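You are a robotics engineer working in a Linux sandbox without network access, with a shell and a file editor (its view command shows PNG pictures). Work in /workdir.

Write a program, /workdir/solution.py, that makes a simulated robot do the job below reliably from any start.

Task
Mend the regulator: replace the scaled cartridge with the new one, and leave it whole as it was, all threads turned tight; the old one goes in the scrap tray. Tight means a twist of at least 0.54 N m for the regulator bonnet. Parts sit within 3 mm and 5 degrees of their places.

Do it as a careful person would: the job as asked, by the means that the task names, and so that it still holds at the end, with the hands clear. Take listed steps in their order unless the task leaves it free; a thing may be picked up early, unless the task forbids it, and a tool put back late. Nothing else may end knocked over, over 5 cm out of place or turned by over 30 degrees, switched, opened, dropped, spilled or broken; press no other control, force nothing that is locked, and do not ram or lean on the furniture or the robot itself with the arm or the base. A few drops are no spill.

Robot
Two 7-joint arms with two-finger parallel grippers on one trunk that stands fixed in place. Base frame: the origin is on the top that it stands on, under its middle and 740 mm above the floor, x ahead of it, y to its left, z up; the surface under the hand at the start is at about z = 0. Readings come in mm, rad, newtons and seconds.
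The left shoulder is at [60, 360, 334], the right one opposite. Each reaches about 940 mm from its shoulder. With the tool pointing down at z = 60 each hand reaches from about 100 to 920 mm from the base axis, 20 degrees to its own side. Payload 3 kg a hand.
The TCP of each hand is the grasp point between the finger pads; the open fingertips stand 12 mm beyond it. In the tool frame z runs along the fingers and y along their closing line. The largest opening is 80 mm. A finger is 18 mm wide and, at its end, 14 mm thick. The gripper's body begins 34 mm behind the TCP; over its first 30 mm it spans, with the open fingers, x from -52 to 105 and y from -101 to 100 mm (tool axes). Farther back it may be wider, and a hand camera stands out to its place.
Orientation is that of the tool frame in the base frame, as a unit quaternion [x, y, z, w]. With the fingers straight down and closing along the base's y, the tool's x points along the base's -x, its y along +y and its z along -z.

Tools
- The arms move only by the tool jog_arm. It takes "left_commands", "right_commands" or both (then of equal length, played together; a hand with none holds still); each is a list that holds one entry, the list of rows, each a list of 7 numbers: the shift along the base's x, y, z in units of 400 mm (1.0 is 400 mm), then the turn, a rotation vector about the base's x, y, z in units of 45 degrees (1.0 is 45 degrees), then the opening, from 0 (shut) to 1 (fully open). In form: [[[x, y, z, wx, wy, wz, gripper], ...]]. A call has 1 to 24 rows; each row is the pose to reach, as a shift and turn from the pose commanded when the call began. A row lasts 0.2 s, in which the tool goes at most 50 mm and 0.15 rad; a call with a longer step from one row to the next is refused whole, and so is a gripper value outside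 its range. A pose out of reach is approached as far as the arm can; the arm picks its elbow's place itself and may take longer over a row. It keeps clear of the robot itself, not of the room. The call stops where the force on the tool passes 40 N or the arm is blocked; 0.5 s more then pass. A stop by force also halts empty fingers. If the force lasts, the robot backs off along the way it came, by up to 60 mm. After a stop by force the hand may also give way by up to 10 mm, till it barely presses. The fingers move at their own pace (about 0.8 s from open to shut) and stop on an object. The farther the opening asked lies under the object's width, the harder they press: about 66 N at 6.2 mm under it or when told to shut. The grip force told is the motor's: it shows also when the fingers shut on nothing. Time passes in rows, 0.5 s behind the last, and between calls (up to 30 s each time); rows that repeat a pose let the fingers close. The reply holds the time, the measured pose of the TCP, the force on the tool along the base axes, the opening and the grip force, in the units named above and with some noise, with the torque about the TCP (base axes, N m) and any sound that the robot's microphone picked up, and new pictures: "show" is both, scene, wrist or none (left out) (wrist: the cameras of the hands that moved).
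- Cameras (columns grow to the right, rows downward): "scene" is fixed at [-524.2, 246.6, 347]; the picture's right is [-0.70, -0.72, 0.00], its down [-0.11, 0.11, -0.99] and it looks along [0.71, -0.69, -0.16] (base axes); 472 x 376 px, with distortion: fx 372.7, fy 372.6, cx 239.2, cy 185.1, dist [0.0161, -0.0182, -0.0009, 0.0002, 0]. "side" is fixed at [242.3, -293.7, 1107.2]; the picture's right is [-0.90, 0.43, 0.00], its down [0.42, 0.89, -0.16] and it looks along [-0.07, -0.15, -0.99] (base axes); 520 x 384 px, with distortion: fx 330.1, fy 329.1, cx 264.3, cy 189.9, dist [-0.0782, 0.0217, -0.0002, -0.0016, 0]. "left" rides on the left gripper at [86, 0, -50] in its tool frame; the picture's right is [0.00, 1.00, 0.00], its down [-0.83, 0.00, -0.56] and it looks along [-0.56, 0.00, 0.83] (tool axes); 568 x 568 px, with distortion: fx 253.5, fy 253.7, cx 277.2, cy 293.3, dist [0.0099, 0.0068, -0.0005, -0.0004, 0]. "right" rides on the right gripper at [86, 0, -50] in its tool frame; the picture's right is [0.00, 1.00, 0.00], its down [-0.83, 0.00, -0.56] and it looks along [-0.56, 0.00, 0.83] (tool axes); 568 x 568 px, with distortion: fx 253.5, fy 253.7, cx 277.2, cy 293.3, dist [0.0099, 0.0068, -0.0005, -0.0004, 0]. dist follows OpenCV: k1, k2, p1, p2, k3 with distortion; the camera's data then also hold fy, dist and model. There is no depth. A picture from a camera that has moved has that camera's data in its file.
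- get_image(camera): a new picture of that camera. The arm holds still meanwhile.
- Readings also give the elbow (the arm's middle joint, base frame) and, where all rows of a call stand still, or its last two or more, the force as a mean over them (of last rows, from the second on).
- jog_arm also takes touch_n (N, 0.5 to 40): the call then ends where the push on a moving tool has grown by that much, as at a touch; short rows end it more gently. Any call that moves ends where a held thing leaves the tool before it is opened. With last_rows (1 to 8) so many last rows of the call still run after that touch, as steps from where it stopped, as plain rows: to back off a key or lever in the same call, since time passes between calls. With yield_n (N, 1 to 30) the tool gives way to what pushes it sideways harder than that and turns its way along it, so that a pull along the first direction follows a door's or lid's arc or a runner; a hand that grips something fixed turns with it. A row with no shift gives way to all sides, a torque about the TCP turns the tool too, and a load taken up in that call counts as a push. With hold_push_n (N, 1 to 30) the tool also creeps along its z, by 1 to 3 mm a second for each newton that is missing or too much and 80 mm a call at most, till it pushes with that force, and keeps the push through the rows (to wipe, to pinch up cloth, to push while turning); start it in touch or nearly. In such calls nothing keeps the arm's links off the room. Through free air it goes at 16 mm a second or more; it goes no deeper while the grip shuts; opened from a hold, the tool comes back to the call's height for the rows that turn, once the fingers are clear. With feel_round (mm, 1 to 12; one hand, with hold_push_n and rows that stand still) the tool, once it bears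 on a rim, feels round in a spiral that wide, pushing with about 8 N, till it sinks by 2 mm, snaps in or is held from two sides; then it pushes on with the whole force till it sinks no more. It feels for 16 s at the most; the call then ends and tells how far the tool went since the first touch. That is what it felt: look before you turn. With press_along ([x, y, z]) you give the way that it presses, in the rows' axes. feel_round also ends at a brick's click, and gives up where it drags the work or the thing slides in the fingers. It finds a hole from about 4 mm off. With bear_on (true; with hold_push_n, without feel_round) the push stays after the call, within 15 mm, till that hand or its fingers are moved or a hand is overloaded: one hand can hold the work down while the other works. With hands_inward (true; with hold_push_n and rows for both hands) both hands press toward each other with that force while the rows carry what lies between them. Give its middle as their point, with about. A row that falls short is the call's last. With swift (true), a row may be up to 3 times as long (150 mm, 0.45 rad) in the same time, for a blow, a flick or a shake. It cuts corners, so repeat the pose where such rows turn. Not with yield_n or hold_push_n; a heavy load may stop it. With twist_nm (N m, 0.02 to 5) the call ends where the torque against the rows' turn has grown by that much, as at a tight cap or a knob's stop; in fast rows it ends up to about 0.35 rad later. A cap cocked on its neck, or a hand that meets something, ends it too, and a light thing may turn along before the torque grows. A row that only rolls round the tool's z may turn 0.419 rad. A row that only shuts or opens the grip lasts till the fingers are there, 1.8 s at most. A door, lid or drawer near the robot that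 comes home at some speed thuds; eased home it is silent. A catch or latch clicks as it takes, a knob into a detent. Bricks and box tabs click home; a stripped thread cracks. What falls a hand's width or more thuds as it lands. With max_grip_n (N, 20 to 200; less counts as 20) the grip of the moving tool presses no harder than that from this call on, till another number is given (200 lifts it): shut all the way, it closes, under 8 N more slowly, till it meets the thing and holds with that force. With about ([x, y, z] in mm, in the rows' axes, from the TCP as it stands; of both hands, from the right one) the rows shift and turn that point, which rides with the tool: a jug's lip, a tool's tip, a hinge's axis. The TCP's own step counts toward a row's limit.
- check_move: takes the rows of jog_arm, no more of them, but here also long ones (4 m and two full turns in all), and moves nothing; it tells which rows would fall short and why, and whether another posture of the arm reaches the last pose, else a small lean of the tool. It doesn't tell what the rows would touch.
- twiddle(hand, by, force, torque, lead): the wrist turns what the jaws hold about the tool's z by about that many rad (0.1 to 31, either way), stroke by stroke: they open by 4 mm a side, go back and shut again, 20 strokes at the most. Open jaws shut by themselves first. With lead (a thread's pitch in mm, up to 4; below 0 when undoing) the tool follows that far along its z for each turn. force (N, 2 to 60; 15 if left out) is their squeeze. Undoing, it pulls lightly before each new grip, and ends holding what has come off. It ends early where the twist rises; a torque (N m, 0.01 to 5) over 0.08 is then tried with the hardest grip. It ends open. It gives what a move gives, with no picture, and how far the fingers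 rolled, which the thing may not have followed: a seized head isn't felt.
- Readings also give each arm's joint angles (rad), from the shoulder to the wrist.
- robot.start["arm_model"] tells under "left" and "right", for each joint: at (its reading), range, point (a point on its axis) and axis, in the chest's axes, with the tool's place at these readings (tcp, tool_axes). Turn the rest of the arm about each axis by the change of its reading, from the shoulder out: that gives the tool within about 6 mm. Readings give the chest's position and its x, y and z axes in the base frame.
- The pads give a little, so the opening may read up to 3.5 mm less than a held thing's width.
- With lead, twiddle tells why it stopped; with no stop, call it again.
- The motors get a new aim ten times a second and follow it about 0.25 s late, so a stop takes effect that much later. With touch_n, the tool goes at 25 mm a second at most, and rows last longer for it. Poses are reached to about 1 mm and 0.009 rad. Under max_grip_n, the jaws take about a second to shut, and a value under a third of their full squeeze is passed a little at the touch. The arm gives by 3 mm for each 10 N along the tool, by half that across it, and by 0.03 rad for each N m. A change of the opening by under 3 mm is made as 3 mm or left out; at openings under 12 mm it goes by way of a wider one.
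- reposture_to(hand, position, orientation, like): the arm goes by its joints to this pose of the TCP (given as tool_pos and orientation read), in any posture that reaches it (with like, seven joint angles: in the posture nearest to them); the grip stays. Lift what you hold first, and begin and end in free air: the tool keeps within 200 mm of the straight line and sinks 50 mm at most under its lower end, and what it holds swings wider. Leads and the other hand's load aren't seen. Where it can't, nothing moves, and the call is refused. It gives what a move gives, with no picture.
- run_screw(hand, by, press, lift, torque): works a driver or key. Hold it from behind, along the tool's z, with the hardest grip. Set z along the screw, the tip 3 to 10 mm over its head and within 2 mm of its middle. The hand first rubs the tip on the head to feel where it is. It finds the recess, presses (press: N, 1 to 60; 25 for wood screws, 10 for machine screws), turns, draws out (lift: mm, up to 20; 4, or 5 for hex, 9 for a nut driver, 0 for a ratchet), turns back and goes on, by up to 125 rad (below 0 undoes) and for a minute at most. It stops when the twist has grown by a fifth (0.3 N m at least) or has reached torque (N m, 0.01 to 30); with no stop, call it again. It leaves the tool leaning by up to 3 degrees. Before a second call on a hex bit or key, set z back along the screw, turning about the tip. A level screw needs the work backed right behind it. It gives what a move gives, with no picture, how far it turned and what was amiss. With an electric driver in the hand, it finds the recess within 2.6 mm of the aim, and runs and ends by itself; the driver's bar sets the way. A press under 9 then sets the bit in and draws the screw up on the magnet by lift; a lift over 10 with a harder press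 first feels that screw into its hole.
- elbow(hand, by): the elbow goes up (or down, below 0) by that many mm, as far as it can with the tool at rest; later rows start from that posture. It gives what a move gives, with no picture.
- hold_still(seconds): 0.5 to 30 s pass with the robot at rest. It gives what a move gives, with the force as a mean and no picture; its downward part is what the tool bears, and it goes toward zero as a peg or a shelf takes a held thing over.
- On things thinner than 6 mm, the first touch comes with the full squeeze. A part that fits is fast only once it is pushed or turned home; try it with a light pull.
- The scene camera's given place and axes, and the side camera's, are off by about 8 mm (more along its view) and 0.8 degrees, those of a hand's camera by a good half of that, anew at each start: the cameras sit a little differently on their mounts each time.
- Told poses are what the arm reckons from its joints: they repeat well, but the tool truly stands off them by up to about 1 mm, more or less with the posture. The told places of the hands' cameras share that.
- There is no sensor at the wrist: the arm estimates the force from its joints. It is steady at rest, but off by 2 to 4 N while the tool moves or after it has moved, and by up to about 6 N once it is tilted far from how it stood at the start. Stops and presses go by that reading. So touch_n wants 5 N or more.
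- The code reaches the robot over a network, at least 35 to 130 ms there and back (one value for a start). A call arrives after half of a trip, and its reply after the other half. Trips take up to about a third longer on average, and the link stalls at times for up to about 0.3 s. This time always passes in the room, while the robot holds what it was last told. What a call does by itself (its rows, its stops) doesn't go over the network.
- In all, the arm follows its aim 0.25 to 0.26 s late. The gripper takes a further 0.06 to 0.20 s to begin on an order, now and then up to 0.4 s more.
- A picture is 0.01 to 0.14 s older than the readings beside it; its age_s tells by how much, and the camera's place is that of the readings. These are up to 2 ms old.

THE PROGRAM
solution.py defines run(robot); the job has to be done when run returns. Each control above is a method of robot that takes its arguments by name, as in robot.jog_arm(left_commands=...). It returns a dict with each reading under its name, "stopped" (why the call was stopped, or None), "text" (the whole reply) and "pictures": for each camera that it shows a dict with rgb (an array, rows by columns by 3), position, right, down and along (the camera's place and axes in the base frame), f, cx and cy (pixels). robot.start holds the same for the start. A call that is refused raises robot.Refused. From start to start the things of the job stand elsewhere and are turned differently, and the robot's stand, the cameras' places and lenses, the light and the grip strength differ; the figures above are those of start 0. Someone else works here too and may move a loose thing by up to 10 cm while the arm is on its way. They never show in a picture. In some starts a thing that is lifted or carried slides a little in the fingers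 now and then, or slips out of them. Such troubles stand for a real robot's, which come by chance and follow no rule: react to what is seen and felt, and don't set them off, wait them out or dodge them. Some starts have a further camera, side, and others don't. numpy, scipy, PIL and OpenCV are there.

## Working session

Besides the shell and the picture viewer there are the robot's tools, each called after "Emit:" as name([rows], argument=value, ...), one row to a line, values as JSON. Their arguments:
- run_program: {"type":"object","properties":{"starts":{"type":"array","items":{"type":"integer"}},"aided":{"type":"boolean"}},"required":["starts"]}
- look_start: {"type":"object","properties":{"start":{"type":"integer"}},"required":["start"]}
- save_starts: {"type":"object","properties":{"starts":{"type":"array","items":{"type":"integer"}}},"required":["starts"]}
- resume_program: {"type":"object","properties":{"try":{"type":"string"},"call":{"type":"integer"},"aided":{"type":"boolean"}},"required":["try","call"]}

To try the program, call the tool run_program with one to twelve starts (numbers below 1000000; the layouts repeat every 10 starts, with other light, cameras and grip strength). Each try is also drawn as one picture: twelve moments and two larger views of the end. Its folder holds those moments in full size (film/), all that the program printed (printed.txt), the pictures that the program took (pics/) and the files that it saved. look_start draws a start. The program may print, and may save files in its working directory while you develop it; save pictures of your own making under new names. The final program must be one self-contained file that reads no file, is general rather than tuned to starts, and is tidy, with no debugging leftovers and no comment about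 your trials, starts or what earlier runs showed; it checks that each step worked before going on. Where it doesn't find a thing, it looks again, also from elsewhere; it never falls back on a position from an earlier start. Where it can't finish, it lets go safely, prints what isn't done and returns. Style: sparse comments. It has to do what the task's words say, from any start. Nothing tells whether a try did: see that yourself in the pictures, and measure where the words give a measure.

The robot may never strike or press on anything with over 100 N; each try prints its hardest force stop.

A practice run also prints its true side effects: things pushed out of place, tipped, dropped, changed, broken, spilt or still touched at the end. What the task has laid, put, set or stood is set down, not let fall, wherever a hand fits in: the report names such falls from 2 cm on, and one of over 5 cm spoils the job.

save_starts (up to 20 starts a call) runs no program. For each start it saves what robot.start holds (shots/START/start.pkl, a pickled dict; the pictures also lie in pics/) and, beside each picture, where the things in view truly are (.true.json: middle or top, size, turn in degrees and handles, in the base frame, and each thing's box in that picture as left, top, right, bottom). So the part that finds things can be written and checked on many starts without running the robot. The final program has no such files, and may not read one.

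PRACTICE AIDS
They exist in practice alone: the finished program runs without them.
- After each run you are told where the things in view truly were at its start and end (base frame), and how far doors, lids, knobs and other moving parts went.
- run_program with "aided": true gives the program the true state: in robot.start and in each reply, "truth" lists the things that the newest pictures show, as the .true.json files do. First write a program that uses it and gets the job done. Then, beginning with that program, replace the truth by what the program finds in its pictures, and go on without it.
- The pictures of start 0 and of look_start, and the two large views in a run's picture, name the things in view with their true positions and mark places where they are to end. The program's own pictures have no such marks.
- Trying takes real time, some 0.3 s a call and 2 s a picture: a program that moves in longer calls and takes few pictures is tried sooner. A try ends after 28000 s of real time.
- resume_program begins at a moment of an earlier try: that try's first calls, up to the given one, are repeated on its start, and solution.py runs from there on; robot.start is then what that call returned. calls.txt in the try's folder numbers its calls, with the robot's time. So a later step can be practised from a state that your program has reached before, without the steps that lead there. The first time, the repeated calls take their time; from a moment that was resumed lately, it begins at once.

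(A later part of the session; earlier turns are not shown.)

```bash
cd /workdir; cat src/a_head.py src/e_job.py
```

```text
"""Replaces the cartridge of a pressure regulator. Lengths are in mm, angles in rad."""
from collections import namedtuple
from functools import lru_cache
from itertools import islice, product

import cv2
import numpy as np
from scipy.ndimage import binary_opening
from scipy.optimize import least_squares
from scipy.spatial import cKDTree
from scipy.spatial.transform import Rotation

UP = np.array([0.0, 0.0, 1.0])
TURN = 2 * np.pi
UPRIGHT = np.pi / 2
HOVER = 215.0
LEAD = 2.0
THREAD_START = 71.0
TIGHT = 0.88
LIGHT, FIRM = 6.0, 32.0
FINGERTIP = 12.0
PLAY = 24.0
TRAY_FLOOR = 4.0
SIGHT_STEP = np.pi / 18
RANDOM = np.random.default_rng(0)
SEARCH = [np.array([np.cos(a), np.sin(a), 0]) * r for r, n in ((0, 1), (1.6, 6), (3.2, 12)) for a in np.arange(n) * TURN / n]


class Trouble(Exception):
    """A step did not work; it uses up so many of the step's tries."""

    def __init__(self, what, tries=1):
        super().__init__(what)
        self.tries = tries


def spin(yaw):
    return Rotation.from_rotvec(np.multiply.outer(yaw, UP)).as_matrix()


def down(yaw, lean=0.0):
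    """Fingers down; a positive lean lifts the camera's side of the hand."""
    return spin(yaw) @ Rotation.from_rotvec([0, lean + np.pi, 0]).as_matrix()


def wrap(angle):
    return (angle + np.pi) % TURN - np.pi


def at(xy, z):
    return np.array([xy[0], xy[1], z], float)


def norm(v):
    return np.sqrt(np.einsum('...i,...i', v, v))


def unit(v):
    return v / np.maximum(norm(v), 1e-9)[..., None]


def placed(points, pose):
    """Points of a thing's own frame in the base frame; pose is x, y, yaw."""
    return np.asarray(points, float) @ spin(pose[2]).T + at(pose, 0)


# A part is round, with profile as (height, radius) pairs. The fingers take it at the height hold, where it has this width, or
# else at one of its waists, (height, width) pairs; seat is its foot's height in the regulator. A stance is the rise of its axis
# and the height of the held point over the bench.
Part = namedtuple('Part', 'name radius height hold width waists seat profile colour stances')
BONNET = Part('bonnet', 28, 82, 56, 33.8, ((7, 55), (48, 33.8)), 65,
              ((0, 27.5), (13, 27.5), (36, 17), (60, 17), (60, 9.5), (75, 9.5), (75, 3), (82, 3)), 'brass', ((UPRIGHT, 56), (-0.21, 18)))
SPRING = Part('spring', 12, 42, 33, 24.3, ((21, 24.3), (9, 24.3), (33, 24.3)), 78, ((0, 12), (42, 12)), 'wiry', ((UPRIGHT, 33), (0, 12.5)))
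NEW = Part('new cartridge', 20, 56, 53.5, 14.5, ((22, 27), (9, 27)), 38,
           ((0, 13.4), (36, 13.4), (36, 19.7), (39.5, 19.7), (39.5, 7.2), (56, 7.2)), 'motley', ((UPRIGHT, 53.5), (0.17, 22.5)))
# Verdigris makes the old cartridge's stem look like the mat.
OLD = NEW._replace(name='old cartridge', profile=NEW.profile[:4], colour='brown')

# Where a part's held point is, and which way its axis runs from foot to top.
Place = namedtuple('Place', 'xy yaw rise z')


def axis_of(yaw, rise):
    return spin(yaw) @ [np.cos(rise), 0, np.sin(rise)]


# The job

# How a part is taken: at which height of it, what width and with what opening, with the hand's turn from its axis (None for
# any) and the hand's lean; final is the lean at which it is then put in its place (None if it cannot be). Once it is held: its
# held point and its axis in the tool frame, and its Place with the yaw counted from the hand's.
Grasp = namedtuple('Grasp', 'hold width opening turn lean final point axis stance', defaults=(None,) * 3)


def straight(part, lean=0.0):
    return Grasp(part.hold, part.width, part.width + PLAY, None, lean, lean)


def grasps(part, place):
    """A lying part is taken so that the hand can stand it up, or else just so that it can be carried."""
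    if place.rise == UPRIGHT:
        return [straight(part, lean) for lean in (0.0, 0.25, -0.35, 0.45)]
    tip = UPRIGHT - place.rise
    erecting = [straight(part, lean)._replace(turn=turn, final=lean + (tip if turn else -tip))
                for turn, lean in ((np.pi, -0.3), (0, 0.7), (0, 0.5), (np.pi, 0.0), (0, 0.0))]
    holds = [(hold, width, 0) for hold, width in part.waists] + [(part.height / 2, part.height, UPRIGHT)] * (part.height < 60)
    carrying = [Grasp(hold, width, width + 16, turn + flip, lean, lean if part is OLD else None)
                for lean in (0.0, 0.4, 0.75, -0.35) for hold, width, turn in holds for flip in (0, np.pi)]
    return carrying if part is OLD else erecting + carrying


def grip_point(part, place, grasp):
    """The TCP for a grasp; a leaning fingertip is kept off the part's shoulder and off the bench."""
    def reach(lean):
        return FINGERTIP * np.cos(lean) + 9 * abs(np.sin(lean))
    along = grasp.hold - part.hold or max(reach(grasp.final or 0) - FINGERTIP, 0)
    point = at(place.xy, place.z) + along * axis_of(place.yaw, place.rise)
    return at(point, max(point[2], reach(grasp.lean) + 2))


class Job:
    def __init__(self, robot):
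        self.robot = robot
        readings = dict(robot.start)
        self.hands = [Hand(robot, name, readings) for name in ('right', 'left')]
        self.views = [View(robot.start['pictures'][hand.name], hand, self.hands) for hand in self.hands]
        self.bench = Bench(self.hands)
        self.main = self.strokes = None
        self.scrapped = False
        self.tried_spots, self.tried_grasps = [], []

    # Getting about

    def other(self, hand):
        return self.hands[hand is self.hands[0]]

    def planner(self, hand, opening=None):
        """A planner for the arm as things are, or for a later opening and with the other arm at rest."""
        other = self.other(hand)
        posture = other.q if opening is None or other.resting else other.rest
        return Planner(hand.arm, self.bench.shapes, (other.arm, posture), opening or hand.gap, bool(hand.part))

    def station(self, hand, position, touch, yaw=None, lean=0.0, sweep=0.0, near=None, opening=58):
        return self.planner(hand, opening).station(hand.q if near is None else near, position, touch, yaw, lean, sweep)

    def best_station(self, hand, positions, touch, lean, near=None):
        stations = []
        for position in positions:
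            stations.append(self.station(hand, position, touch, lean=lean, near=near))
            if stations[-1].room > 25:
                break
        return max(stations, key=lambda station: station.room)

    def choose_rest(self, hand):
        planner, regulator = self.planner(hand), self.bench.regulator[:2]
        places = [at(hand.arm.shoulder, 440) + 390 * axis_of(angle * np.sign(hand.arm.shoulder[1]), 0) for angle in (1.0, 0.6, 0.2, -0.2)]
        stations = [planner.station(hand.q, place, None) for place in places]
        hand.rest = max(stations, key=lambda station: min(station.room, 35) + min(norm(station.xy - regulator), 600) / 20).q

    def choose_main(self):
        """The arm and the stroke that turn the bonnet best."""
        position = at(self.bench.regulator, BONNET.seat + BONNET.hold)
        for sweep, needed in ((2.6, 25), (1.8, 20), (1.2, 14), (0.8, 3)):
            options = [(self.station(hand, position, ['regulator'], sweep=sweep), hand) for hand in self.hands]
            strokes, main = max(options, key=lambda option: min(option[0].room, 45))
            if strokes.room >= needed:
                return strokes, main
        raise Trouble('neither arm can turn the bonnet')

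    def retire(self, hand):
        if not hand.resting:
            hand.travel(self.planner(hand), hand.rest)

    def visit(self, hand, station):
        if station.room < 3:
            raise Trouble('a place is out of the clear reach of the arm')
        self.retire(self.other(hand))
        hand.travel(self.planner(hand), station.q)
        hand.perch = hand.q

    def descend(self, hand, position, orientation, touch):
        way = [(between, orientation) for between in np.linspace(hand.pos, position, 5)]
        if self.planner(hand).follow(hand.q, way, touch)[0][0] < 0:
            raise Trouble('the way down is not clear')
        hand.go(position, orientation, within=0.6, touch=13)

    def rise(self, hand):
        """Straight up, or by the joints where the arm is too cramped for that."""
        try:
            if hand.pos[2] < HOVER - 5:
                hand.go(at(hand.aim, HOVER), hand.aim_rot, within=5)
        except Cramped:
            hand.travel(self.planner(hand), hand.perch)

    # Looking

    def look(self, hand):
        return View(self.robot.get_image(camera=hand.name)['pictures'][hand.name], hand, self.hands)

    def look_round(self, centres, heights=(400,)):
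        """Views from above at these places, from one side after another."""
        for centre, yaw in product(centres, (0, UPRIGHT, -UPRIGHT, np.pi)):
            for height, hand in product(heights, sorted(self.hands, key=lambda hand: norm(hand.pos[:2] - centre))):
                station = self.station(hand, at(centre, height) - (height - 140) / 2 * axis_of(yaw, 0), None, yaw)
                if station.room > 20:
                    self.visit(hand, station)
                    yield self.look(hand)
                    break

    def survey(self):
        bench = self.bench
        for hand, way in zip(self.hands, (1, -1)):
            if hand.rest is None:
                hand.rest = hand.q
                hand.go(at(hand.pos - [np.clip(hand.pos[0] - 420, 0, 60), 0, 0], 440), hand.rot)
                for _ in range(2):
                    hand.shift((0, 0, 0), way * UPRIGHT * UP, turn_step=0.3)
                    self.views.append(self.look(hand))
                hand.rest = hand.q
            find_mount([view for view in self.views if view.hand is hand and view.gap > 70])
        more = self.look_round([(280, 0), (280, -280), (280, 280)])
        while not bench.read(self.views):
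            view = next(more, None)
            if view is None:
                break
            self.views.append(view)
        if bench.regulator is None or bench.tray is None:
            raise Trouble('the regulator or the scrap tray is not to be seen')
        for part in (OLD, SPRING, BONNET):
            bench.seat(part, part.seat)
        score, place = max((bench.seek(NEW, [view], bench.regulator, 800, NEW.stances[:1]) for view in self.views), key=lambda found: found[0])
        if score > 0.45:
            bench.put(NEW, place)
            bench.note_clutter([])
        else:
            self.find(NEW, bench.regulator[:2])
        for hand in self.hands:
            self.choose_rest(hand)

    def find(self, part, near):
        """Looks all over the bench for a part. Two closer views of what may be the part tell how it lies."""
        bench, doubted = self.bench, []
        for view in self.look_round([near + (0, side) for side in (0, -300, 300)]):
            score, place = bench.seek(part, [view], near, 800, part.stances)
            if score > 0.25 and sum(norm(place.xy - xy) < 40 for xy in doubted) < 2:
                doubted.append(place.xy)
                views = list(islice(self.look_round([place.xy], (250, 400)), 2)) or [view]
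                score, place = bench.seek(part, views, place.xy, 80, part.stances)
                if score > 0.33:
                    bench.put(part, place)
                    bench.note_clutter([view] + views)
                    return
        raise Trouble(f'the {part.name} is not to be seen', 6)

    def probe(self, part, press=False):
        """Feels with shut fingers whether and how high a part stands in the regulator, and may press it home."""
        hand, top = self.main, at(self.bench.regulator, part.seat + part.height + FINGERTIP)
        station = self.station(hand, top, ['regulator'])
        hand.set_opening(0)
        self.visit(hand, station)
        orientation = down(station.yaw)
        self.descend(hand, top + 42 * UP, orientation, ['regulator'])
        if hand.feel(top - 8 * UP, orientation, step=1.0, expected=top[2]):
            if press:
                hand.go(hand.pos + 2 * UP, orientation)
                hand.feel(top - 17 * UP, orientation, FIRM, 1.0, top[2])
            self.bench.seat(part, part.seat + max(hand.pos[2] - top[2], 0))
        else:
            self.bench.take(part)
            self.bench.missing[part] = top[:2]
        self.rise(hand)

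    def recall(self, part):
        """Finds a part that went missing. An old cartridge that was lost over the tray and is not on the bench lies in the tray."""
        bench = self.bench
        if part in bench.missing and part in bench.stack:
            self.probe(part)
        if part in bench.missing:
            try:
                self.find(part, bench.missing[part])
            except Trouble:
                if part is not OLD or norm(bench.missing[part] - bench.tray[:2]) > 80:
                    raise
                self.scrapped = True

    def check_place(self, part, views, within):
        """Updates a part's place from the latest view; it has to be about where it was thought to be."""
        bench = self.bench
        was = bench.places[part]
        score, place = bench.seek(part, views[-1:], was.xy, 136, [was[2:]], was.yaw + np.linspace(-0.75, 0.75, 7))
        still = place and norm(place.xy - was.xy) < within and abs(wrap(place.yaw - was.yaw)) < 0.3
        if score < (0.2 if still else 0.33 if was.rise == UPRIGHT else 0.6):
            bench.lose(part, was.xy)
            raise Trouble(f'the {part.name} is not where it was')
        pose, _ = trace(views if still else views[-1:], round_rim(part, place[2:]), np.r_[place.xy, place.yaw], contrast(part), (5, 3, 2))
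        bench.put(part, place._replace(xy=pose[:2], yaw=0.0 if place.rise == UPRIGHT else pose[2]))
        if not still:
            raise Trouble(f'the {part.name} has been moved')

    # Picking up and setting down

    def approach(self, hand, part, station, grasp):
        """Brings the open fingers round a part, on the bench or in the regulator."""
        bench, inside = self.bench, part in self.bench.stack

        def pose(above):
            place = bench.places[part]
            yaw = station.yaw if grasp.turn is None else place.yaw + grasp.turn
            top = part.height - part.hold if place.rise == UPRIGHT else part.radius
            return grip_point(part, place, grasp) + (above + top if above else 0) * UP, down(yaw, grasp.lean)
        hand.open(grasp.opening)
        self.visit(hand, station)
        if not inside:
            views = [self.look(hand)]
            self.check_place(part, views, 15)
            self.descend(hand, *pose(38), [part.name])
            self.check_place(part, views + [self.look(hand)], 8)
        self.descend(hand, *pose(20), ['regulator' if inside else part.name])
        position, orientation = pose(0)
        if hand.feel(position, orientation, 8):
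            if hand.pos[2] > position[2] + 6:
                hand.lost = part
                raise Trouble(f'the fingers met something over the {part.name}')
            hand.go(at(position, hand.pos[2] + 1), orientation)

    def hold(self, hand, part, grasp):
        """Notes how the fingers hold a part, which now goes with the hand."""
        place = self.bench.places[part]
        point, axis = np.array([at(place.xy, place.z) - hand.pos, axis_of(place.yaw, place.rise)]) @ hand.rot
        point[1] = (part.hold - grasp.hold) * axis[1]
        hand.grasp = grasp._replace(point=point, axis=axis, stance=place._replace(yaw=place.yaw - hand.yaw, z=self.bench.height(part)))
        self.bench.take(part)

    def pick(self, hand, part, station, grasp):
        self.approach(hand, part, station, grasp)
        hand.grip(part, grasp.width)
        inside = part in self.bench.stack
        self.hold(hand, part, grasp)
        if inside and hand.shift(40 * UP, step=2.5):
            hand.lost = part
            hand.release()
            raise Trouble(f'the {part.name} does not come out')
        self.rise(hand)

    def fetch(self, part, goals, touch):
        """Takes a part so that its held point can be put at one of the goals; gives the hand and its station there."""
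        place = self.bench.places[part]
        beside = ['regulator' if part in self.bench.stack else part.name]
        tried = [grasp for was, xy, grasp in self.tried_grasps if was is part and norm(xy - place.xy) < 20]
        best = -np.inf,
        for grasp, hand in product(grasps(part, place), (self.main, self.other(self.main))):
            position, yaw = grip_point(part, place, grasp), None if grasp.turn is None else place.yaw + grasp.turn
            handicap = 8 * (grasp.final is None) + 12 * tried.count(grasp)
            most = 20 if yaw is None else min(self.planner(hand, grasp.opening).hand_room(position, down(yaw, grasp.lean), beside), 20)
            if most >= 3 and most - handicap > best[0] + 1:
                source = self.station(hand, position, beside, yaw, grasp.lean, opening=grasp.opening)
                goal = source.room >= 3 and grasp.final is not None and self.best_station(hand, goals, touch, grasp.final, source.q)
                direct = goal and goal.room >= 6
                merit = min(source.room, goal.room if direct else 20, 20) - handicap - 20 * (grasp.final is not None and not direct)
                if source.room >= 3 and merit > best[0]:
                    best = merit, hand, grasp, source, direct and goal
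        if len(best) == 1:
            self.bench.lose(part, place.xy)
            raise Trouble(f'the {part.name} is out of clear reach', 4)
        _, hand, grasp, source, goal = best
        self.tried_grasps.append((part, place.xy, grasp))
        self.pick(hand, part, source, grasp)
        if not goal:
            self.park(hand, self.hands)
            raise Trouble(f'the {part.name} cannot be taken all the way')
        return hand, goal

    def set_down(self, hand, station, z, touch):
        """Lowers the held part until it rests, which should be on a top at the height z; gives its Place."""
        part, grasp, orientation = hand.part, hand.grasp, down(station.yaw, station.lean)
        position = at(station.xy, z + grasp.stance.z - (orientation @ grasp.point)[2])
        self.descend(hand, position + 18 * UP, orientation, touch)
        if not hand.feel(position - 12 * UP, orientation, step=0.8, expected=position[2]) or hand.pos[2] > position[2] + 14:
            raise Trouble(f'the {part.name} did not come to rest')
        yaw = 0.0 if grasp.stance.rise == UPRIGHT else grasp.stance.yaw + hand.yaw
        place = grasp.stance._replace(xy=(hand.pos + hand.rot @ grasp.point)[:2], yaw=yaw)
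        hand.release()
        return place

    def park(self, hand, takers=None):
        """Puts the held part on the mat, the way it was when picked up."""
        part, stance = hand.part, hand.grasp.stance
        spots = []
        for xy in self.bench.spots(takers or [hand]):
            if len(spots) < 12 and all(norm(xy - other) > 60 for other in spots + self.tried_spots):
                spots.append(xy)
        if not spots:
            raise Trouble(f'no free place for the {part.name}')
        station = self.best_station(hand, [at(xy, max(stance.z, 17)) for xy in spots], [], hand.grasp.lean)
        self.tried_spots.append(station.xy)
        self.visit(hand, station)
        if not self.bench.is_bare(self.look(hand), station.xy):
            raise Trouble(f'no free place for the {part.name}')
        self.bench.put(part, self.set_down(hand, station, 0, []))
        self.rise(hand)

    def fit(self, part, blocked, seated, force=LIGHT):
        """Lowers a part into the regulator until its foot is at the height seated; where it lands at blocked, feels round."""
        self.recall(part)
        if self.bench.foot(part) < seated + 4:
            return
        goal = at(self.bench.regulator, seated + part.hold)
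        hand, station = self.fetch(part, [goal], ['regulator'])
        self.visit(hand, station)
        orientation = down(station.yaw, station.lean)
        home = goal - orientation @ hand.grasp.point
        self.descend(hand, home + (blocked - seated + 15) * UP, orientation, ['regulator'])
        for offset in SEARCH:
            hand.go(at(home + offset, hand.pos[2]), orientation, within=0.5)
            hand.feel(home + offset - (8 + force / 3) * UP, orientation, force, 1.0, home[2])
            # A part that has slid in the fingers hangs lower, so that the hand stops higher.
            if hand.pos[2] - home[2] < min(blocked - seated - 3.5, 16):
                self.bench.seat(part, seated)
                hand.release()
                self.rise(hand)
                return
            hand.shift(4 * UP)
        raise Trouble(f'the {part.name} does not go in')

    # The bonnet's thread

    def reach_bonnet(self):
        if self.main is None:
            strokes, hand = self.choose_main()
            self.visit(hand, strokes)
            views = []
            for way in (-0.4, 0.4):
                hand.go(at(strokes.xy, HOVER), down(strokes.yaw + way * strokes.sweep))
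                views.append(self.look(hand))
            self.bench.see_regulator(views)
            self.strokes, self.main = strokes, hand
        self.approach(self.main, BONNET, self.strokes, straight(BONNET))
        return self.main, self.strokes

    def regrip(self, way):
        """Takes the bonnet afresh, at this share of the stroke from its middle."""
        hand, place = self.main, self.bench.places[BONNET]
        hand.open(BONNET.width + PLAY)
        hand.tie_aim()
        hand.go(at(place.xy, place.z), down(self.strokes.yaw + way * self.strokes.sweep), turn_step=0.14)
        hand.grip(BONNET, BONNET.width)

    def follow_thread(self, turn):
        self.bench.seat(BONNET, np.clip(self.bench.foot(BONNET) + LEAD * turn / TURN, BONNET.seat, THREAD_START + 1))

    def centre(self, grips):
        """Shut fingers stand evenly about the bonnet, which tells where its axis is along their closing line."""
        hand, pose = self.main, self.bench.regulator
        grips.append((hand.rot[:2, 1], hand.pos[:2]))
        lines = np.array([line for line, _ in grips])
        offsets = np.array([line @ (xy - pose[:2]) for line, xy in grips])
        self.bench.move_regulator(pose + at(np.linalg.solve(lines.T @ lines + 0.02 * np.eye(2), lines.T @ offsets), 0))

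    def unscrew(self):
        hand, strokes = self.reach_bonnet()
        grips = []
        for way in (0.5, -0.1):
            self.regrip(way)
            self.centre(grips)
        for stroke in range(int(6 * TURN / strokes.sweep)):
            self.regrip(-0.5)
            self.centre(grips)
            if hand.shift((LEAD * strokes.sweep / TURN + 1.5) * UP, strokes.sweep * UP, turn_step=0.25 if stroke else 0.1):
                raise Trouble('the bonnet does not turn')
            self.centre(grips)
            self.follow_thread(strokes.sweep)
            if self.bench.foot(BONNET) > THREAD_START - 2 and not hand.shift(12 * UP, step=1.5, touch=7):
                self.bench.seat(BONNET, hand.pos[2] - BONNET.hold)
                self.hold(hand, BONNET, straight(BONNET))
                self.rise(hand)
                return
        raise Trouble('the bonnet does not come off')

    def tighten(self, slack):
        """Turns on in small steps while the thread resists; True once it is tight, or the fingers slip at a twist high enough."""
        twists = []
        for _ in range(11):
            self.main.shift((0, 0, 0), -0.04 * UP)
            twists.append(self.main.twist - slack)
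            if min(twists[-2:]) > TIGHT - 0.1 and twists[-1] > TIGHT and len(twists) > 1:
                return True
            if len(twists) > 2 and max(twists[-3:]) < 0.25:
                return False
        return np.mean(twists[-5:]) > TIGHT - 0.15

    def screw_on(self):
        self.fit(BONNET, 89, THREAD_START)
        hand, strokes = self.reach_bonnet()
        slack = []
        for _ in range(int(7 * TURN / strokes.sweep)):
            self.regrip(0.5)
            slack.append(hand.twist)
            left, before = self.bench.foot(BONNET) - BONNET.seat, hand.yaw
            stopped = hand.shift(-(LEAD * strokes.sweep / TURN + 0.7) * UP, -strokes.sweep * UP,
                                 turn_step=0.16 if left > 1.5 else 0.1, twist_nm=0.3)
            turn = (before - hand.yaw + 0.3) % TURN - 0.3
            self.follow_thread(-turn)
            if stopped and turn < strokes.sweep - 0.45 and self.tighten(np.mean(slack)):
                if left - LEAD * turn / TURN > 2.5:
                    break
                hand.open(BONNET.width + PLAY)
                self.rise(hand)
                return
        hand.open(BONNET.width + PLAY)
        self.rise(hand)
        self.unscrew()
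        raise Trouble('the bonnet does not run home on its thread')

    # The steps

    def take_bonnet_off(self):
        self.recall(BONNET)
        if BONNET in self.bench.stack:
            self.unscrew()
            self.park(self.main)

    def take_spring_out(self):
        self.recall(SPRING)
        if SPRING in self.bench.stack:
            station = self.station(self.main, at(self.bench.regulator, self.bench.places[SPRING].z), ['regulator'])
            self.pick(self.main, SPRING, station, straight(SPRING))
            self.park(self.main)

    def scrap_old(self):
        def places():
            return placed([(0, 0, 0), (0, 25, 0), (0, -25, 0), (12, 0, 0), (-12, 0, 0)], bench.tray) + (TRAY_FLOOR + height) * UP
        bench = self.bench
        self.recall(OLD)
        if self.scrapped:
            return
        height = bench.height(OLD)
        hand, station = self.fetch(OLD, places(), ['tray'])
        for _ in range(4):
            self.visit(hand, station)
            bench.see_tray(self.look(hand))
            if norm(places()[:, :2] - station.xy).min() < 10:
                self.set_down(hand, station, TRAY_FLOOR, ['tray'])
                self.scrapped = True
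                self.rise(hand)
                return
            station = self.best_station(hand, places(), ['tray'], station.lean)
        raise Trouble('the scrap tray does not stay in its place')

    def fit_new(self):
        self.fit(NEW, 74, NEW.seat, FIRM)
        self.probe(NEW, press=True)
        if self.bench.foot(NEW) > NEW.seat + 2:
            raise Trouble('the new cartridge does not go home')

    def stand_clear(self):
        for hand in self.hands:
            self.retire(hand)

    def recover(self):
        """After a trouble: the hands come up, and a part that is still held goes onto the bench."""
        for hand in self.hands:
            if hand.lost:
                self.bench.lose(hand.lost, hand.pos[:2])
                hand.lost = None
            if hand.part in self.bench.stack:
                hand.release()
            self.rise(hand)
            if hand.part:
                self.park(hand)

    def let_go(self):
        """Lowers what cannot be parked onto whatever is under it."""
        for hand in self.hands:
            if hand.part and hand.feel(at(hand.pos, 0), hand.aim_rot):
                hand.release()
                self.rise(hand)

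    def attempt(self, step, tries):
        """Gives None when the step has worked, else its last trouble."""
        trouble = None
        while tries > 0:
            try:
                if trouble:
                    self.recover()
                return step()
            except Trouble as found:
                trouble = found
                tries -= found.tries
        return trouble

    def run(self):
        steps = [('find the regulator, the scrap tray and the new cartridge', self.survey, 8),
                 ('take the bonnet off', self.take_bonnet_off, 8),
                 ('take the spring out', self.take_spring_out, 8),
                 ('put the old cartridge in the scrap tray', self.scrap_old, 16),
                 ('fit the new cartridge', self.fit_new, 16),
                 ('fit the spring', lambda: self.fit(SPRING, 93, SPRING.seat), 16),
                 ('screw the bonnet on tight', self.screw_on, 16),
                 ('move the hands clear', self.stand_clear, 3)]
        for n, (_, step, tries) in enumerate(steps):
            trouble = self.attempt(step, tries)
            if trouble:
                if self.attempt(self.recover, 3):
                    self.attempt(self.let_go, 1)
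                print(f'Stopped, as {trouble}. Not done: ' + '; '.join(name for name, _, _ in steps[n:]) + '.')
                return


def run(robot):
    Job(robot).run()
```

```bash
cd /workdir; cat src/b_plan.py src/c_hand.py
```

```text
# Kinematics, obstacles and planning

class Arm:
    """An arm's kinematics, with balls that cover its links and its hand."""

    def __init__(self, start, name):
        model = start['arm_model'][name]
        chest, axes = np.array(start['chest position']), np.array(start['chest axes'])
        self.zero = np.array(model['at'])
        self.low, self.high = np.array(model['range']).T
        self.point = np.array(model['point']) @ axes + chest
        self.axis = unit(np.array(model['axis']) @ axes)
        self.tcp = np.array(model['tcp']) @ axes + chest
        self.tool = Rotation.from_matrix((np.array(model['tool_axes']) @ axes).T).as_matrix()
        self.cross = np.cross(np.eye(3), self.axis[:, None])
        self.shoulder, elbow, wrist = self.point[[1, 3, 5]]
        upper = unit(self.point[2] - self.shoulder)
        fore = self.axis[4] * np.sign(self.axis[4] @ (wrist - elbow))
        side = self.axis[5] * (-1 if name == 'left' else 1)
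        rods = [(1, self.shoulder - 60 * self.axis[1], self.shoulder + 60 * self.axis[1], 65, 3),
                (1, self.shoulder - 165 * UP, self.shoulder - 100 * UP, 68, 2),
                (2, self.shoulder + 90 * upper, self.shoulder + 225 * upper, 62, 3),
                (3, elbow - 55 * self.axis[3], elbow + 55 * self.axis[3], 60, 3),
                (4, wrist - 310 * fore, wrist - 215 * fore, 60, 3),
                (5, wrist - 160 * fore + 65 * side, wrist - 60 * fore + 85 * side, 42, 3),
                (5, wrist + 80 * side, wrist, 52, 3)]
        hand = [(6, (0, 0, -242), (0, 0, -142), 50, 3), (7, (0, 0, -110), (0, 0, -110), 48, 1),
                (7, (0, -68, -80), (0, 68, -80), 33, 5),
                (7, (-11, -82, -54), (-11, 82, -54), 20, 7), (7, (11, -82, -54), (11, 82, -54), 20, 7),
                (7, (48, 0, -72), (86, 0, -56), 22, 3), (7, (-33, 0, -56), (-33, 0, -56), 21, 1),
                (7, (0, -13, -22), (0, 13, -22), 15, 2), (7, (0, -7, 0), (0, 7, 0), 12, 2),
                (7, (0, 0, 0), (0, 0, 32), 27, 2)]
        rods += [(link, self.tcp + self.tool @ a, self.tcp + self.tool @ b, r, n) for link, a, b, r, n in hand]
        self.link = np.concatenate([[link] * n for link, _, _, _, n in rods])
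        self.ball = np.concatenate([np.linspace(a, b, n) for _, a, b, _, n in rods])
        self.radius = np.concatenate([[float(r)] * n for _, _, _, r, n in rods])
        from_end = np.arange(len(self.link))[::-1]
        self.load, self.finger = from_end < 2, (from_end >= 2) & (from_end < 6)
        self.spread = np.outer(self.finger * np.sign((self.ball - self.tcp) @ self.tool[:, 1]), self.tool[:, 1] / 2)
        self.pairs = np.nonzero((self.link[:, None] <= 2) & (self.link >= 5) | (self.link[:, None] == 3) & (self.link >= 6))

    def frames(self, q):
        turn = np.atleast_2d(q) - self.zero
        sin, cos = np.sin(turn)[..., None, None], np.cos(turn)[..., None, None]
        step = np.eye(3) + sin * self.cross + (1 - cos) * (self.cross @ self.cross)
        rot, shift = np.tile(np.eye(3), (len(turn), 8, 1, 1)), np.zeros((len(turn), 8, 3))
        for j in range(7):
            rot[:, j + 1] = rot[:, j] @ step[:, j]
            shift[:, j + 1] = shift[:, j] + (rot[:, j] - rot[:, j + 1]) @ self.point[j]
        return rot, shift

    def pose(self, q):
        tcp, tool, _ = self.motion(q)
        return tcp[0], tool[0]

    def balls(self, q, opening=80):
        rot, shift = self.frames(q)
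        return np.einsum('nkij,kj->nki', rot[:, self.link], self.ball + opening * self.spread) + shift[:, self.link]

    def motion(self, q):
        """The tool's pose, and its motion by each joint with 300 mm counted as one rad."""
        rot, shift = self.frames(q)
        tcp = rot[:, 7] @ self.tcp + shift[:, 7]
        axis = np.einsum('nkij,kj->nki', rot[:, :7], self.axis)
        point = np.einsum('nkij,kj->nki', rot[:, :7], self.point) + shift[:, :7]
        return tcp, rot[:, 7] @ self.tool, np.concatenate([np.cross(axis, tcp[:, None] - point) / 300, axis], 2)

    def agility(self, q):
        return np.linalg.svd(self.motion(q)[2], compute_uv=False)[:, -1]

    def solve(self, q, position, orientation, rounds):
        """Least joint motion from the postures q to a pose; also gives what was left to go."""
        q = np.array(np.atleast_2d(q), float)
        for _ in range(rounds):
            tcp, tool, moves = self.motion(q)
            turn = Rotation.from_matrix(orientation @ tool.transpose(0, 2, 1)).as_rotvec()
            error = np.concatenate([(position - tcp) / 300, turn], 1)
            step = (moves @ np.linalg.solve(moves.transpose(0, 2, 1) @ moves + 1e-4 * np.eye(6), error[..., None]))[..., 0]
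            q = np.clip(q + step / np.maximum(1, 2 * abs(step).max(1))[:, None], self.low, self.high)
        return q, 300 * norm(error)


def box(pose, low, high):
    middle, half = np.add(low, high) / 2, np.subtract(high, low) / 2
    rot = spin(pose[2])

    def distance(p):
        out = abs((p - at(pose, 0)) @ rot - middle) - half
        return norm(np.maximum(out, 0)) + np.minimum(out.max(-1), 0)
    return distance


def prism(side, above):
    """The distance from an upright shape, given those from its side and its top."""
    return np.hypot(np.maximum(side, 0), np.maximum(above, 0)) + np.minimum(np.maximum(side, above), 0)


def pillar(xy, radius, top):
    return lambda p: prism(norm(p[..., :2] - xy[:2]) - radius, p[..., 2] - top)


def rod(a, b, radius):
    a, along = np.array(a, float), np.subtract(b, a)

    def distance(p):
        share = np.clip((p - a) @ along / (along @ along), 0, 1)
        return norm(p - a - share[..., None] * along) - radius
    return distance


def union(*shapes):
    return lambda p: np.min([shape(p) for shape in shapes], 0)


def leaflet_shape(pose):
    body, face = box(pose, (-100, -214, 0), (100, 214, 268)), spin(pose[2]) @ [-0.892, 0, 0.451]
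    return lambda p: np.maximum(body(p), (p - at(pose, 0)) @ face - 90)


def regulator_shape(pose):
    return union(box(pose, (-45, -130, 0), (45, 130, 5)), box(pose, (-7, -118, 0), (7, 118, 48)), pillar(pose, 27, 78),
                 *(rod(*placed([(0, -half, 46), (0, half, 46)], pose), radius) for half, radius in ((123, 14), (63, 22))))


def part_shape(part, place):
    heights = np.linspace(part.profile[0][0], part.profile[-1][0], 7)
    radii = np.interp(heights, *zip(*part.profile))
    centres = at(place.xy, place.z) + np.outer(heights - part.hold, axis_of(place.yaw, place.rise))
    return lambda p: (norm(p[..., None, :] - centres) - radii).min(-1)


def walls_shape(pose):
    """The walls behind and beside the bench, with their pipes; pose is the regulator's."""
    return union(box(pose, (450, -3000, 0), (3000, 3000, 3000)), box(pose, (390, -3000, 580), (3000, 3000, 900)),
                 box(pose, (-3000, -3000, 0), (3000, -770, 3000)))


def stand_shape(arms):
    origin = np.zeros(3)
    feet = [box(at(arm.shoulder, 0), low, high) for arm in arms
            for low, high in (((-155, -95, 0), (75, 95, 25)), ((-150, -70, 0), (65, 70, 140)))]
    return union(pillar(origin, 56, 85), box(origin, (-112, -37, 60), (57, 37, 114)), rod((0, 0, 100), (-180, 0, 1000), 24),
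                 box(origin, (-300, -130, 900), (-40, 130, 1200)), *feet)


def line(a, b):
    return np.linspace(a, b, int(abs(b - a).max() / 0.04) + 2)


def grow(tree, aim, clear):
    branch = tree[np.argmin(norm(np.array([branch[-1] for branch in tree]) - aim))]
    steps = line(branch[-1], aim)
    reach = np.cumprod(clear(steps)).sum()
    if reach < min(4, len(steps)):
        return None
    tree.append(branch + [steps[reach - 1 if reach == len(steps) else reach - 2]])
    return tree[-1]


def shorten(way, clear):
    dense = np.vstack([np.linspace(a, b, 4, endpoint=False) for a, b in zip(way, way[1:])] + [way[-1]])
    short, i = [dense[0]], 0
    while i < len(dense) - 1:
        i = next((j for j in range(len(dense) - 1, i + 1, -1) if clear(line(dense[i], dense[j])).all()), i + 1)
        short.append(dense[i])
    return short


Station = namedtuple('Station', 'q xy yaw lean sweep room')


class Planner:
    """Finds postures and joint paths for one arm that keep clear of the room and the other arm."""

    def __init__(self, arm, shapes, other, opening, loaded):
        self.arm, self.shapes, self.opening, self.loaded = arm, shapes, opening, loaded
        self.used = ~arm.load | loaded
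        self.others = other[0].balls(other[1])[0][~other[0].load], other[0].radius[~other[0].load]

    def gaps(self, balls, touch):
        """Clearance of the arm's balls from the room. At work the hand may come close to the bench and to the things named in
        touch, and the fingers feel their way past the others."""
        arm = self.arm
        gaps = {name: shape(balls) - arm.radius for name, shape in self.shapes.items()}
        gaps['bench'] = balls[..., 2] - arm.radius - (75 if touch is None else np.array([75] * 6 + [25, 0])[arm.link])
        if touch is None:
            return np.min(list(gaps.values()), 0)
        for name in gaps.keys() & {'bench', *touch}:
            gaps[name] = np.where(arm.finger | arm.load, np.inf, gaps[name] * np.where(arm.link == 7, 4, 1))
        return np.min(list(gaps.values()), 0) + 10 * arm.finger

    def hand_room(self, position, orientation, touch):
        """Clearance of the hand alone on its way down to a pose."""
        arm = self.arm
        balls = position + (arm.ball + self.opening * arm.spread - arm.tcp) @ arm.tool @ orientation.T
        return self.gaps(balls + np.arange(0, 90, 10)[:, None, None] * UP, touch)[:, self.used & (arm.link == 7)].min()

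    def room(self, q, touch=None):
        """Clearance of the postures q from the room, the other arm, the arm itself and its joints' limits."""
        arm = self.arm
        balls = arm.balls(q, self.opening)
        centres, radii = self.others
        squares = (balls ** 2).sum(-1)[..., None] + (centres ** 2).sum(-1) - 2 * balls @ centres.T
        gaps = np.minimum(self.gaps(balls, touch), (np.sqrt(abs(squares)) - radii).min(-1) - arm.radius - 10)
        gap = (gaps - np.where(arm.link < 6, 12, 0))[:, self.used & (arm.link > 1)].min(1)
        a, b = arm.pairs
        own = (norm(balls[:, a] - balls[:, b]) - arm.radius[a] - arm.radius[b])[:, self.used[b]].min(1)
        limits = np.minimum(q - arm.low, arm.high - q).reshape(-1, 7).min(1)
        return np.minimum.reduce([gap, own, 250 * limits])

    def follow(self, q, poses, touch):
        """Clearance and ease of straight moves through the poses, and the postures at their end."""
        room, ease = self.room(q, touch), np.inf
        for position, orientation in poses:
            ahead, miss = self.arm.solve(q, position, orientation, 4)
            room = np.minimum(room, self.room(ahead, touch))
            jump = abs(ahead - q)[:, :6].max(1)
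            ease = np.minimum(ease, np.min([200 - 200 * miss, 130 - 200 * jump, 250 * self.arm.agility(ahead) - 18], 0))
            q = ahead
        return room, ease, q

    def seeds(self, position, count):
        arm = self.arm
        q = RANDOM.normal([0, 0, 0, 2.2, 0, 1.2, -0.8], [0.9, 0.7, 0.9, 0.5, 0.9, 0.5, 1.5], (count, 7))
        aim = position - arm.shoulder
        q[:, 0] += np.arctan2(aim[1], aim[0]) * np.sign(arm.axis[0, 2])
        return np.clip(q, arm.low + 0.1, arm.high - 0.1)

    def best(self, near, position, yaw, lean, judge):
        """Evolves postures for a position, and the yaw if none is given; gives the best one with its yaw and its room by judge."""
        arm, loose = self.arm, yaw is None
        q = np.vstack([self.seeds(position, 260), near + RANDOM.normal(0, 0.2, (60, 7))])
        yaws = RANDOM.uniform(-np.pi, np.pi, len(q)) if loose else np.full(len(q), yaw)
        pool = []
        for spread, rounds in ((0.3, 25), (0.2, 9), (0.12, 7), (0.06, 6), (0, 6)):
            q, miss = arm.solve(q, position, down(yaws, lean), rounds)
            q, yaws = q[miss < 0.5], yaws[miss < 0.5]
            if len(q):
                room = judge(q, yaws)
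                merit = np.minimum(room, 35) + 0.05 * np.minimum(room, 90) - 2.5 * norm((q - near) * [1, 1, 1, 1, 1, 1, 0.4])
                pool = sorted(pool + list(zip(merit, q, yaws, room)), key=lambda entry: -entry[0])[:24]
            if not pool:
                return near, 0.0, -np.inf
            parents = [pool[i % len(pool)] for i in range(96)]
            q = np.array([entry[1] for entry in parents]) + RANDOM.normal(0, spread, (96, 7))
            yaws = np.array([entry[2] for entry in parents]) + RANDOM.normal(0, spread * loose, 96)
        return pool[0][1:]

    def station(self, near, position, touch, yaw=None, lean=0.0, sweep=0.0):
        """A posture from which the hand can go straight down to a position, and turn there by half of sweep either way."""
        def judge(q, yaws):
            *rooms, bottom = self.follow(q, [(between, down(yaws, lean)) for between in np.linspace(top, position, 5)[1:]], touch)
            for way in (-0.5, 0.5) if sweep else ():
                turns = way * np.linspace(0, sweep, int(sweep / 0.7) + 2)[1:]
                rooms += self.follow(bottom, [(position, down(yaws + turn)) for turn in turns], touch)[:2]
            return np.min([self.room(q), *rooms], 0)
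        top = at(position, max(position[2], HOVER))
        q, yaw, room = self.best(near, top, yaw, lean, judge)
        return Station(q, position[:2], yaw, lean, sweep, room)

    def path(self, start, goal):
        """Joint waypoints from start to goal. A load goes the straight way where it can, else the shortest of a few."""
        ends = np.array([start, goal])
        rooms = self.room(ends)
        for margin, tries in ((22, 0),) * self.loaded + ((32, 150), (20, 300), (8, 1000)):
            def clear(q):
                near_an_end = (rooms - 40 / margin + margin * abs(q[:, None] - ends).max(2)).min(1)
                return self.room(q) >= np.minimum(margin, near_an_end)
            if clear(line(start, goal)).all():
                return [goal]
            way = self.detour(start, goal, clear, tries)
            if way:
                ways = filter(None, [way] + [self.detour(start, goal, clear, tries // 2) for _ in range(5 * self.loaded)])
                return min(ways, key=self.length)[1:]
        raise Trouble('no clear path for the arm')

    def length(self, way):
        places = self.arm.motion(np.vstack([line(a, b) for a, b in zip(way, way[1:])]))[0]
        return norm(np.diff(places, axis=0) * [1, 1, 2]).sum()

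    def detour(self, start, goal, clear, tries):
        """Grows a tree from each end until the two meet."""
        trees = [[[start]], [[goal]]]
        for n in range(tries):
            grown, other = trees[n % 2], trees[1 - n % 2]
            aim = start + RANDOM.uniform() * (goal - start) + RANDOM.normal(0, 0.3 + n / 600, 7)
            branch = grow(grown, np.clip(aim, self.arm.low, self.arm.high), clear)
            meeting = branch and grow(other, branch[-1], clear)
            if meeting and np.allclose(meeting[-1], branch[-1]):
                way = branch + meeting[-2::-1]
                return shorten(way[::-1] if n % 2 else way, clear)
        return None

# Moving a hand

class Refusal(Trouble):
    """The robot did not take a call."""


class Cramped(Trouble):
    """The arm fell short of a pose."""


class Hand:
    """One arm with its gripper and camera; readings is shared by both and always holds the latest reply."""

    def __init__(self, robot, name, readings):
        self.robot, self.name, self.readings = robot, name, readings
        self.arm = Arm(robot.start, name)
        self.opening, self.aim, self.aim_rot = min(self.gap, 80), self.pos, self.rot
        self.part = self.grasp = self.lost = None
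        camera = robot.start['pictures'][name]
        self.camera_place = (camera['position'] - self.pos) @ self.rot
        self.camera_axes = np.array([camera[key] for key in ('right', 'down', 'along')]) @ self.rot
        self.mount = np.zeros(6)
        self.rest = self.perch = None

    def read(self, key):
        return np.array(self.readings[f'{self.name}_{key}'], float)

    pos = property(lambda self: self.read('tool_pos'))
    rot = property(lambda self: Rotation.from_quat(self.read('orientation')).as_matrix())
    yaw = property(lambda self: np.arctan2(-self.rot[0, 1], self.rot[1, 1]))
    q = property(lambda self: self.read('joint angles'))
    gap = property(lambda self: float(self.read('finger_gap')))
    force = property(lambda self: self.read('force'))
    resting = property(lambda self: abs(self.q - self.rest).max() < 0.35)
    twist = property(lambda self: self.read('ft_torque')[2])

    def call(self, control, **arguments):
        try:
            reply = getattr(self.robot, control)(**arguments)
        except self.robot.Refused as refusal:
            raise Refusal(f'a move was refused ({refusal})')
        self.readings.update(reply)
        if reply['stopped']:
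            self.aim, self.aim_rot = self.pos, self.rot
        if self.part and self.gap < 7:
            self.lost, self.part = self.part, None
            raise Trouble(f'the {self.lost.name} slipped out of the fingers')
        return reply['stopped']

    def jog(self, shifts, turns, **options):
        """Rows of shifts and turns from the aim, which is the pose last commanded; gives the reason of a stop."""
        rows = [[*map(float, shift / 400), *map(float, turn / (np.pi / 4)), self.opening / 80] for shift, turn in zip(shifts, turns)]
        self.aim = self.aim + shifts[-1]
        self.aim_rot = Rotation.from_rotvec(turns[-1]).as_matrix() @ self.aim_rot
        return self.call('jog_arm', **{f'{self.name}_commands': [rows]}, **options)

    def tie_aim(self):
        """Without a load the hand stands within a hair of its aim."""
        self.aim = np.clip(self.aim, self.pos - 0.7, self.pos + 0.7)
        turn = Rotation.from_matrix(self.aim_rot @ self.rot.T).as_rotvec()
        self.aim_rot = Rotation.from_rotvec(np.clip(turn, -0.007, 0.007)).as_matrix() @ self.rot

    def shift(self, by, turn=(0, 0, 0), step=35.0, turn_step=0.13, touch=None, **options):
        by, turn, slack = np.array(by, float), np.array(turn, float), self.force
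        count = int(max(norm(by) / step, norm(turn) / turn_step)) + 1
        for first in range(0, count, 22):
            if touch:
                options['touch_n'] = float(np.clip(touch - (slack - self.force) @ unit(by), 5, touch))
            shares = np.arange(1, min(22, count - first) + 1) / count
            shares = np.append(shares, shares[-1])
            stopped = self.jog(np.outer(shares, by), np.outer(shares, turn), **options)
            if stopped:
                return stopped
        return None

    def toward(self, position, orientation, **options):
        return self.shift(position - self.aim, Rotation.from_matrix(orientation @ self.aim_rot.T).as_rotvec(), **options)

    def go(self, position, orientation, within=2.0, **options):
        """A straight move through free air."""
        for _ in range(3):
            stopped = self.toward(position, orientation, **options)
            if stopped:
                raise Trouble(f'the {self.name} hand was stopped on its way ({stopped})')
            self.tie_aim()
            if norm(position - self.aim) < within:
                return
        if norm(position - self.aim) > 3:
            raise Cramped(f'the {self.name} hand did not reach its aim')

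    def feel(self, position, orientation, force=LIGHT, step=4.0, expected=np.inf):
        """Goes down until it touches at the expected height, or twice at another; False if the way was free."""
        for _ in range(6):
            if not self.toward(position, orientation, step=step, touch=force):
                return False
            if abs(self.pos[2] - expected) < 1.8:
                break
            expected, step = self.pos[2], min(step, 1.3)
            self.aim[:2] = position[:2]
            self.shift(2.5 * UP)
        return True

    def set_opening(self, opening):
        self.opening = float(min(opening, 80))
        if opening:
            self.part = None
        self.jog(np.zeros((3, 3)), np.zeros((3, 3)))

    def open(self, opening):
        for _ in range(3):
            self.set_opening(opening)
            if self.gap > self.opening - 4:
                return

    def release(self):
        self.open(self.gap + PLAY)

    def grip(self, part, width):
        self.set_opening(0)
        if abs(self.gap - width) > 3:
            self.lost = part
            self.open(max(self.gap, width) + PLAY)
            raise Trouble(f'the fingers did not find the {part.name}')
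        self.part = part

    def travel(self, planner, goal):
        """Goes by the joints along a planned path, and plans again where the arm has strayed from it."""
        for _ in range(10):
            last = self.q
            for corner in planner.path(last, goal):
                count = int(max(abs(corner - last)[:6].max() / 0.6, abs(corner - last)[6] / 1.2)) + 1
                if not all(self.step(planner, q) for q in np.linspace(last, corner, count + 1)[1:]):
                    break
                last = corner
            if norm(self.pos - self.arm.pose(goal)[0]) < 5 and abs(self.q - goal).max() < 0.7:
                return
        raise Trouble(f'the {self.name} arm did not keep to its path')

    def step(self, planner, q):
        position, orientation = self.arm.pose(q)
        try:
            stopped = self.call('reposture_to', hand=self.name, position=position.tolist(), like=q.tolist(),
                                orientation=Rotation.from_matrix(orientation).as_quat().tolist())
        except Refusal:
            # Close to the robot itself only plain moves are taken.
            poses = [self.arm.pose(between) for between in np.linspace(self.q, q, 4)[1:]]
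            if planner.follow(self.q, poses, None)[0][0] < -5:
                raise
            for pose in poses:
                self.go(*pose)
        else:
            if stopped:
                raise Trouble(f'the {self.name} arm was stopped on its way ({stopped})')
            self.aim, self.aim_rot = position, orientation
        return abs(self.q - q).max() < 0.35
```

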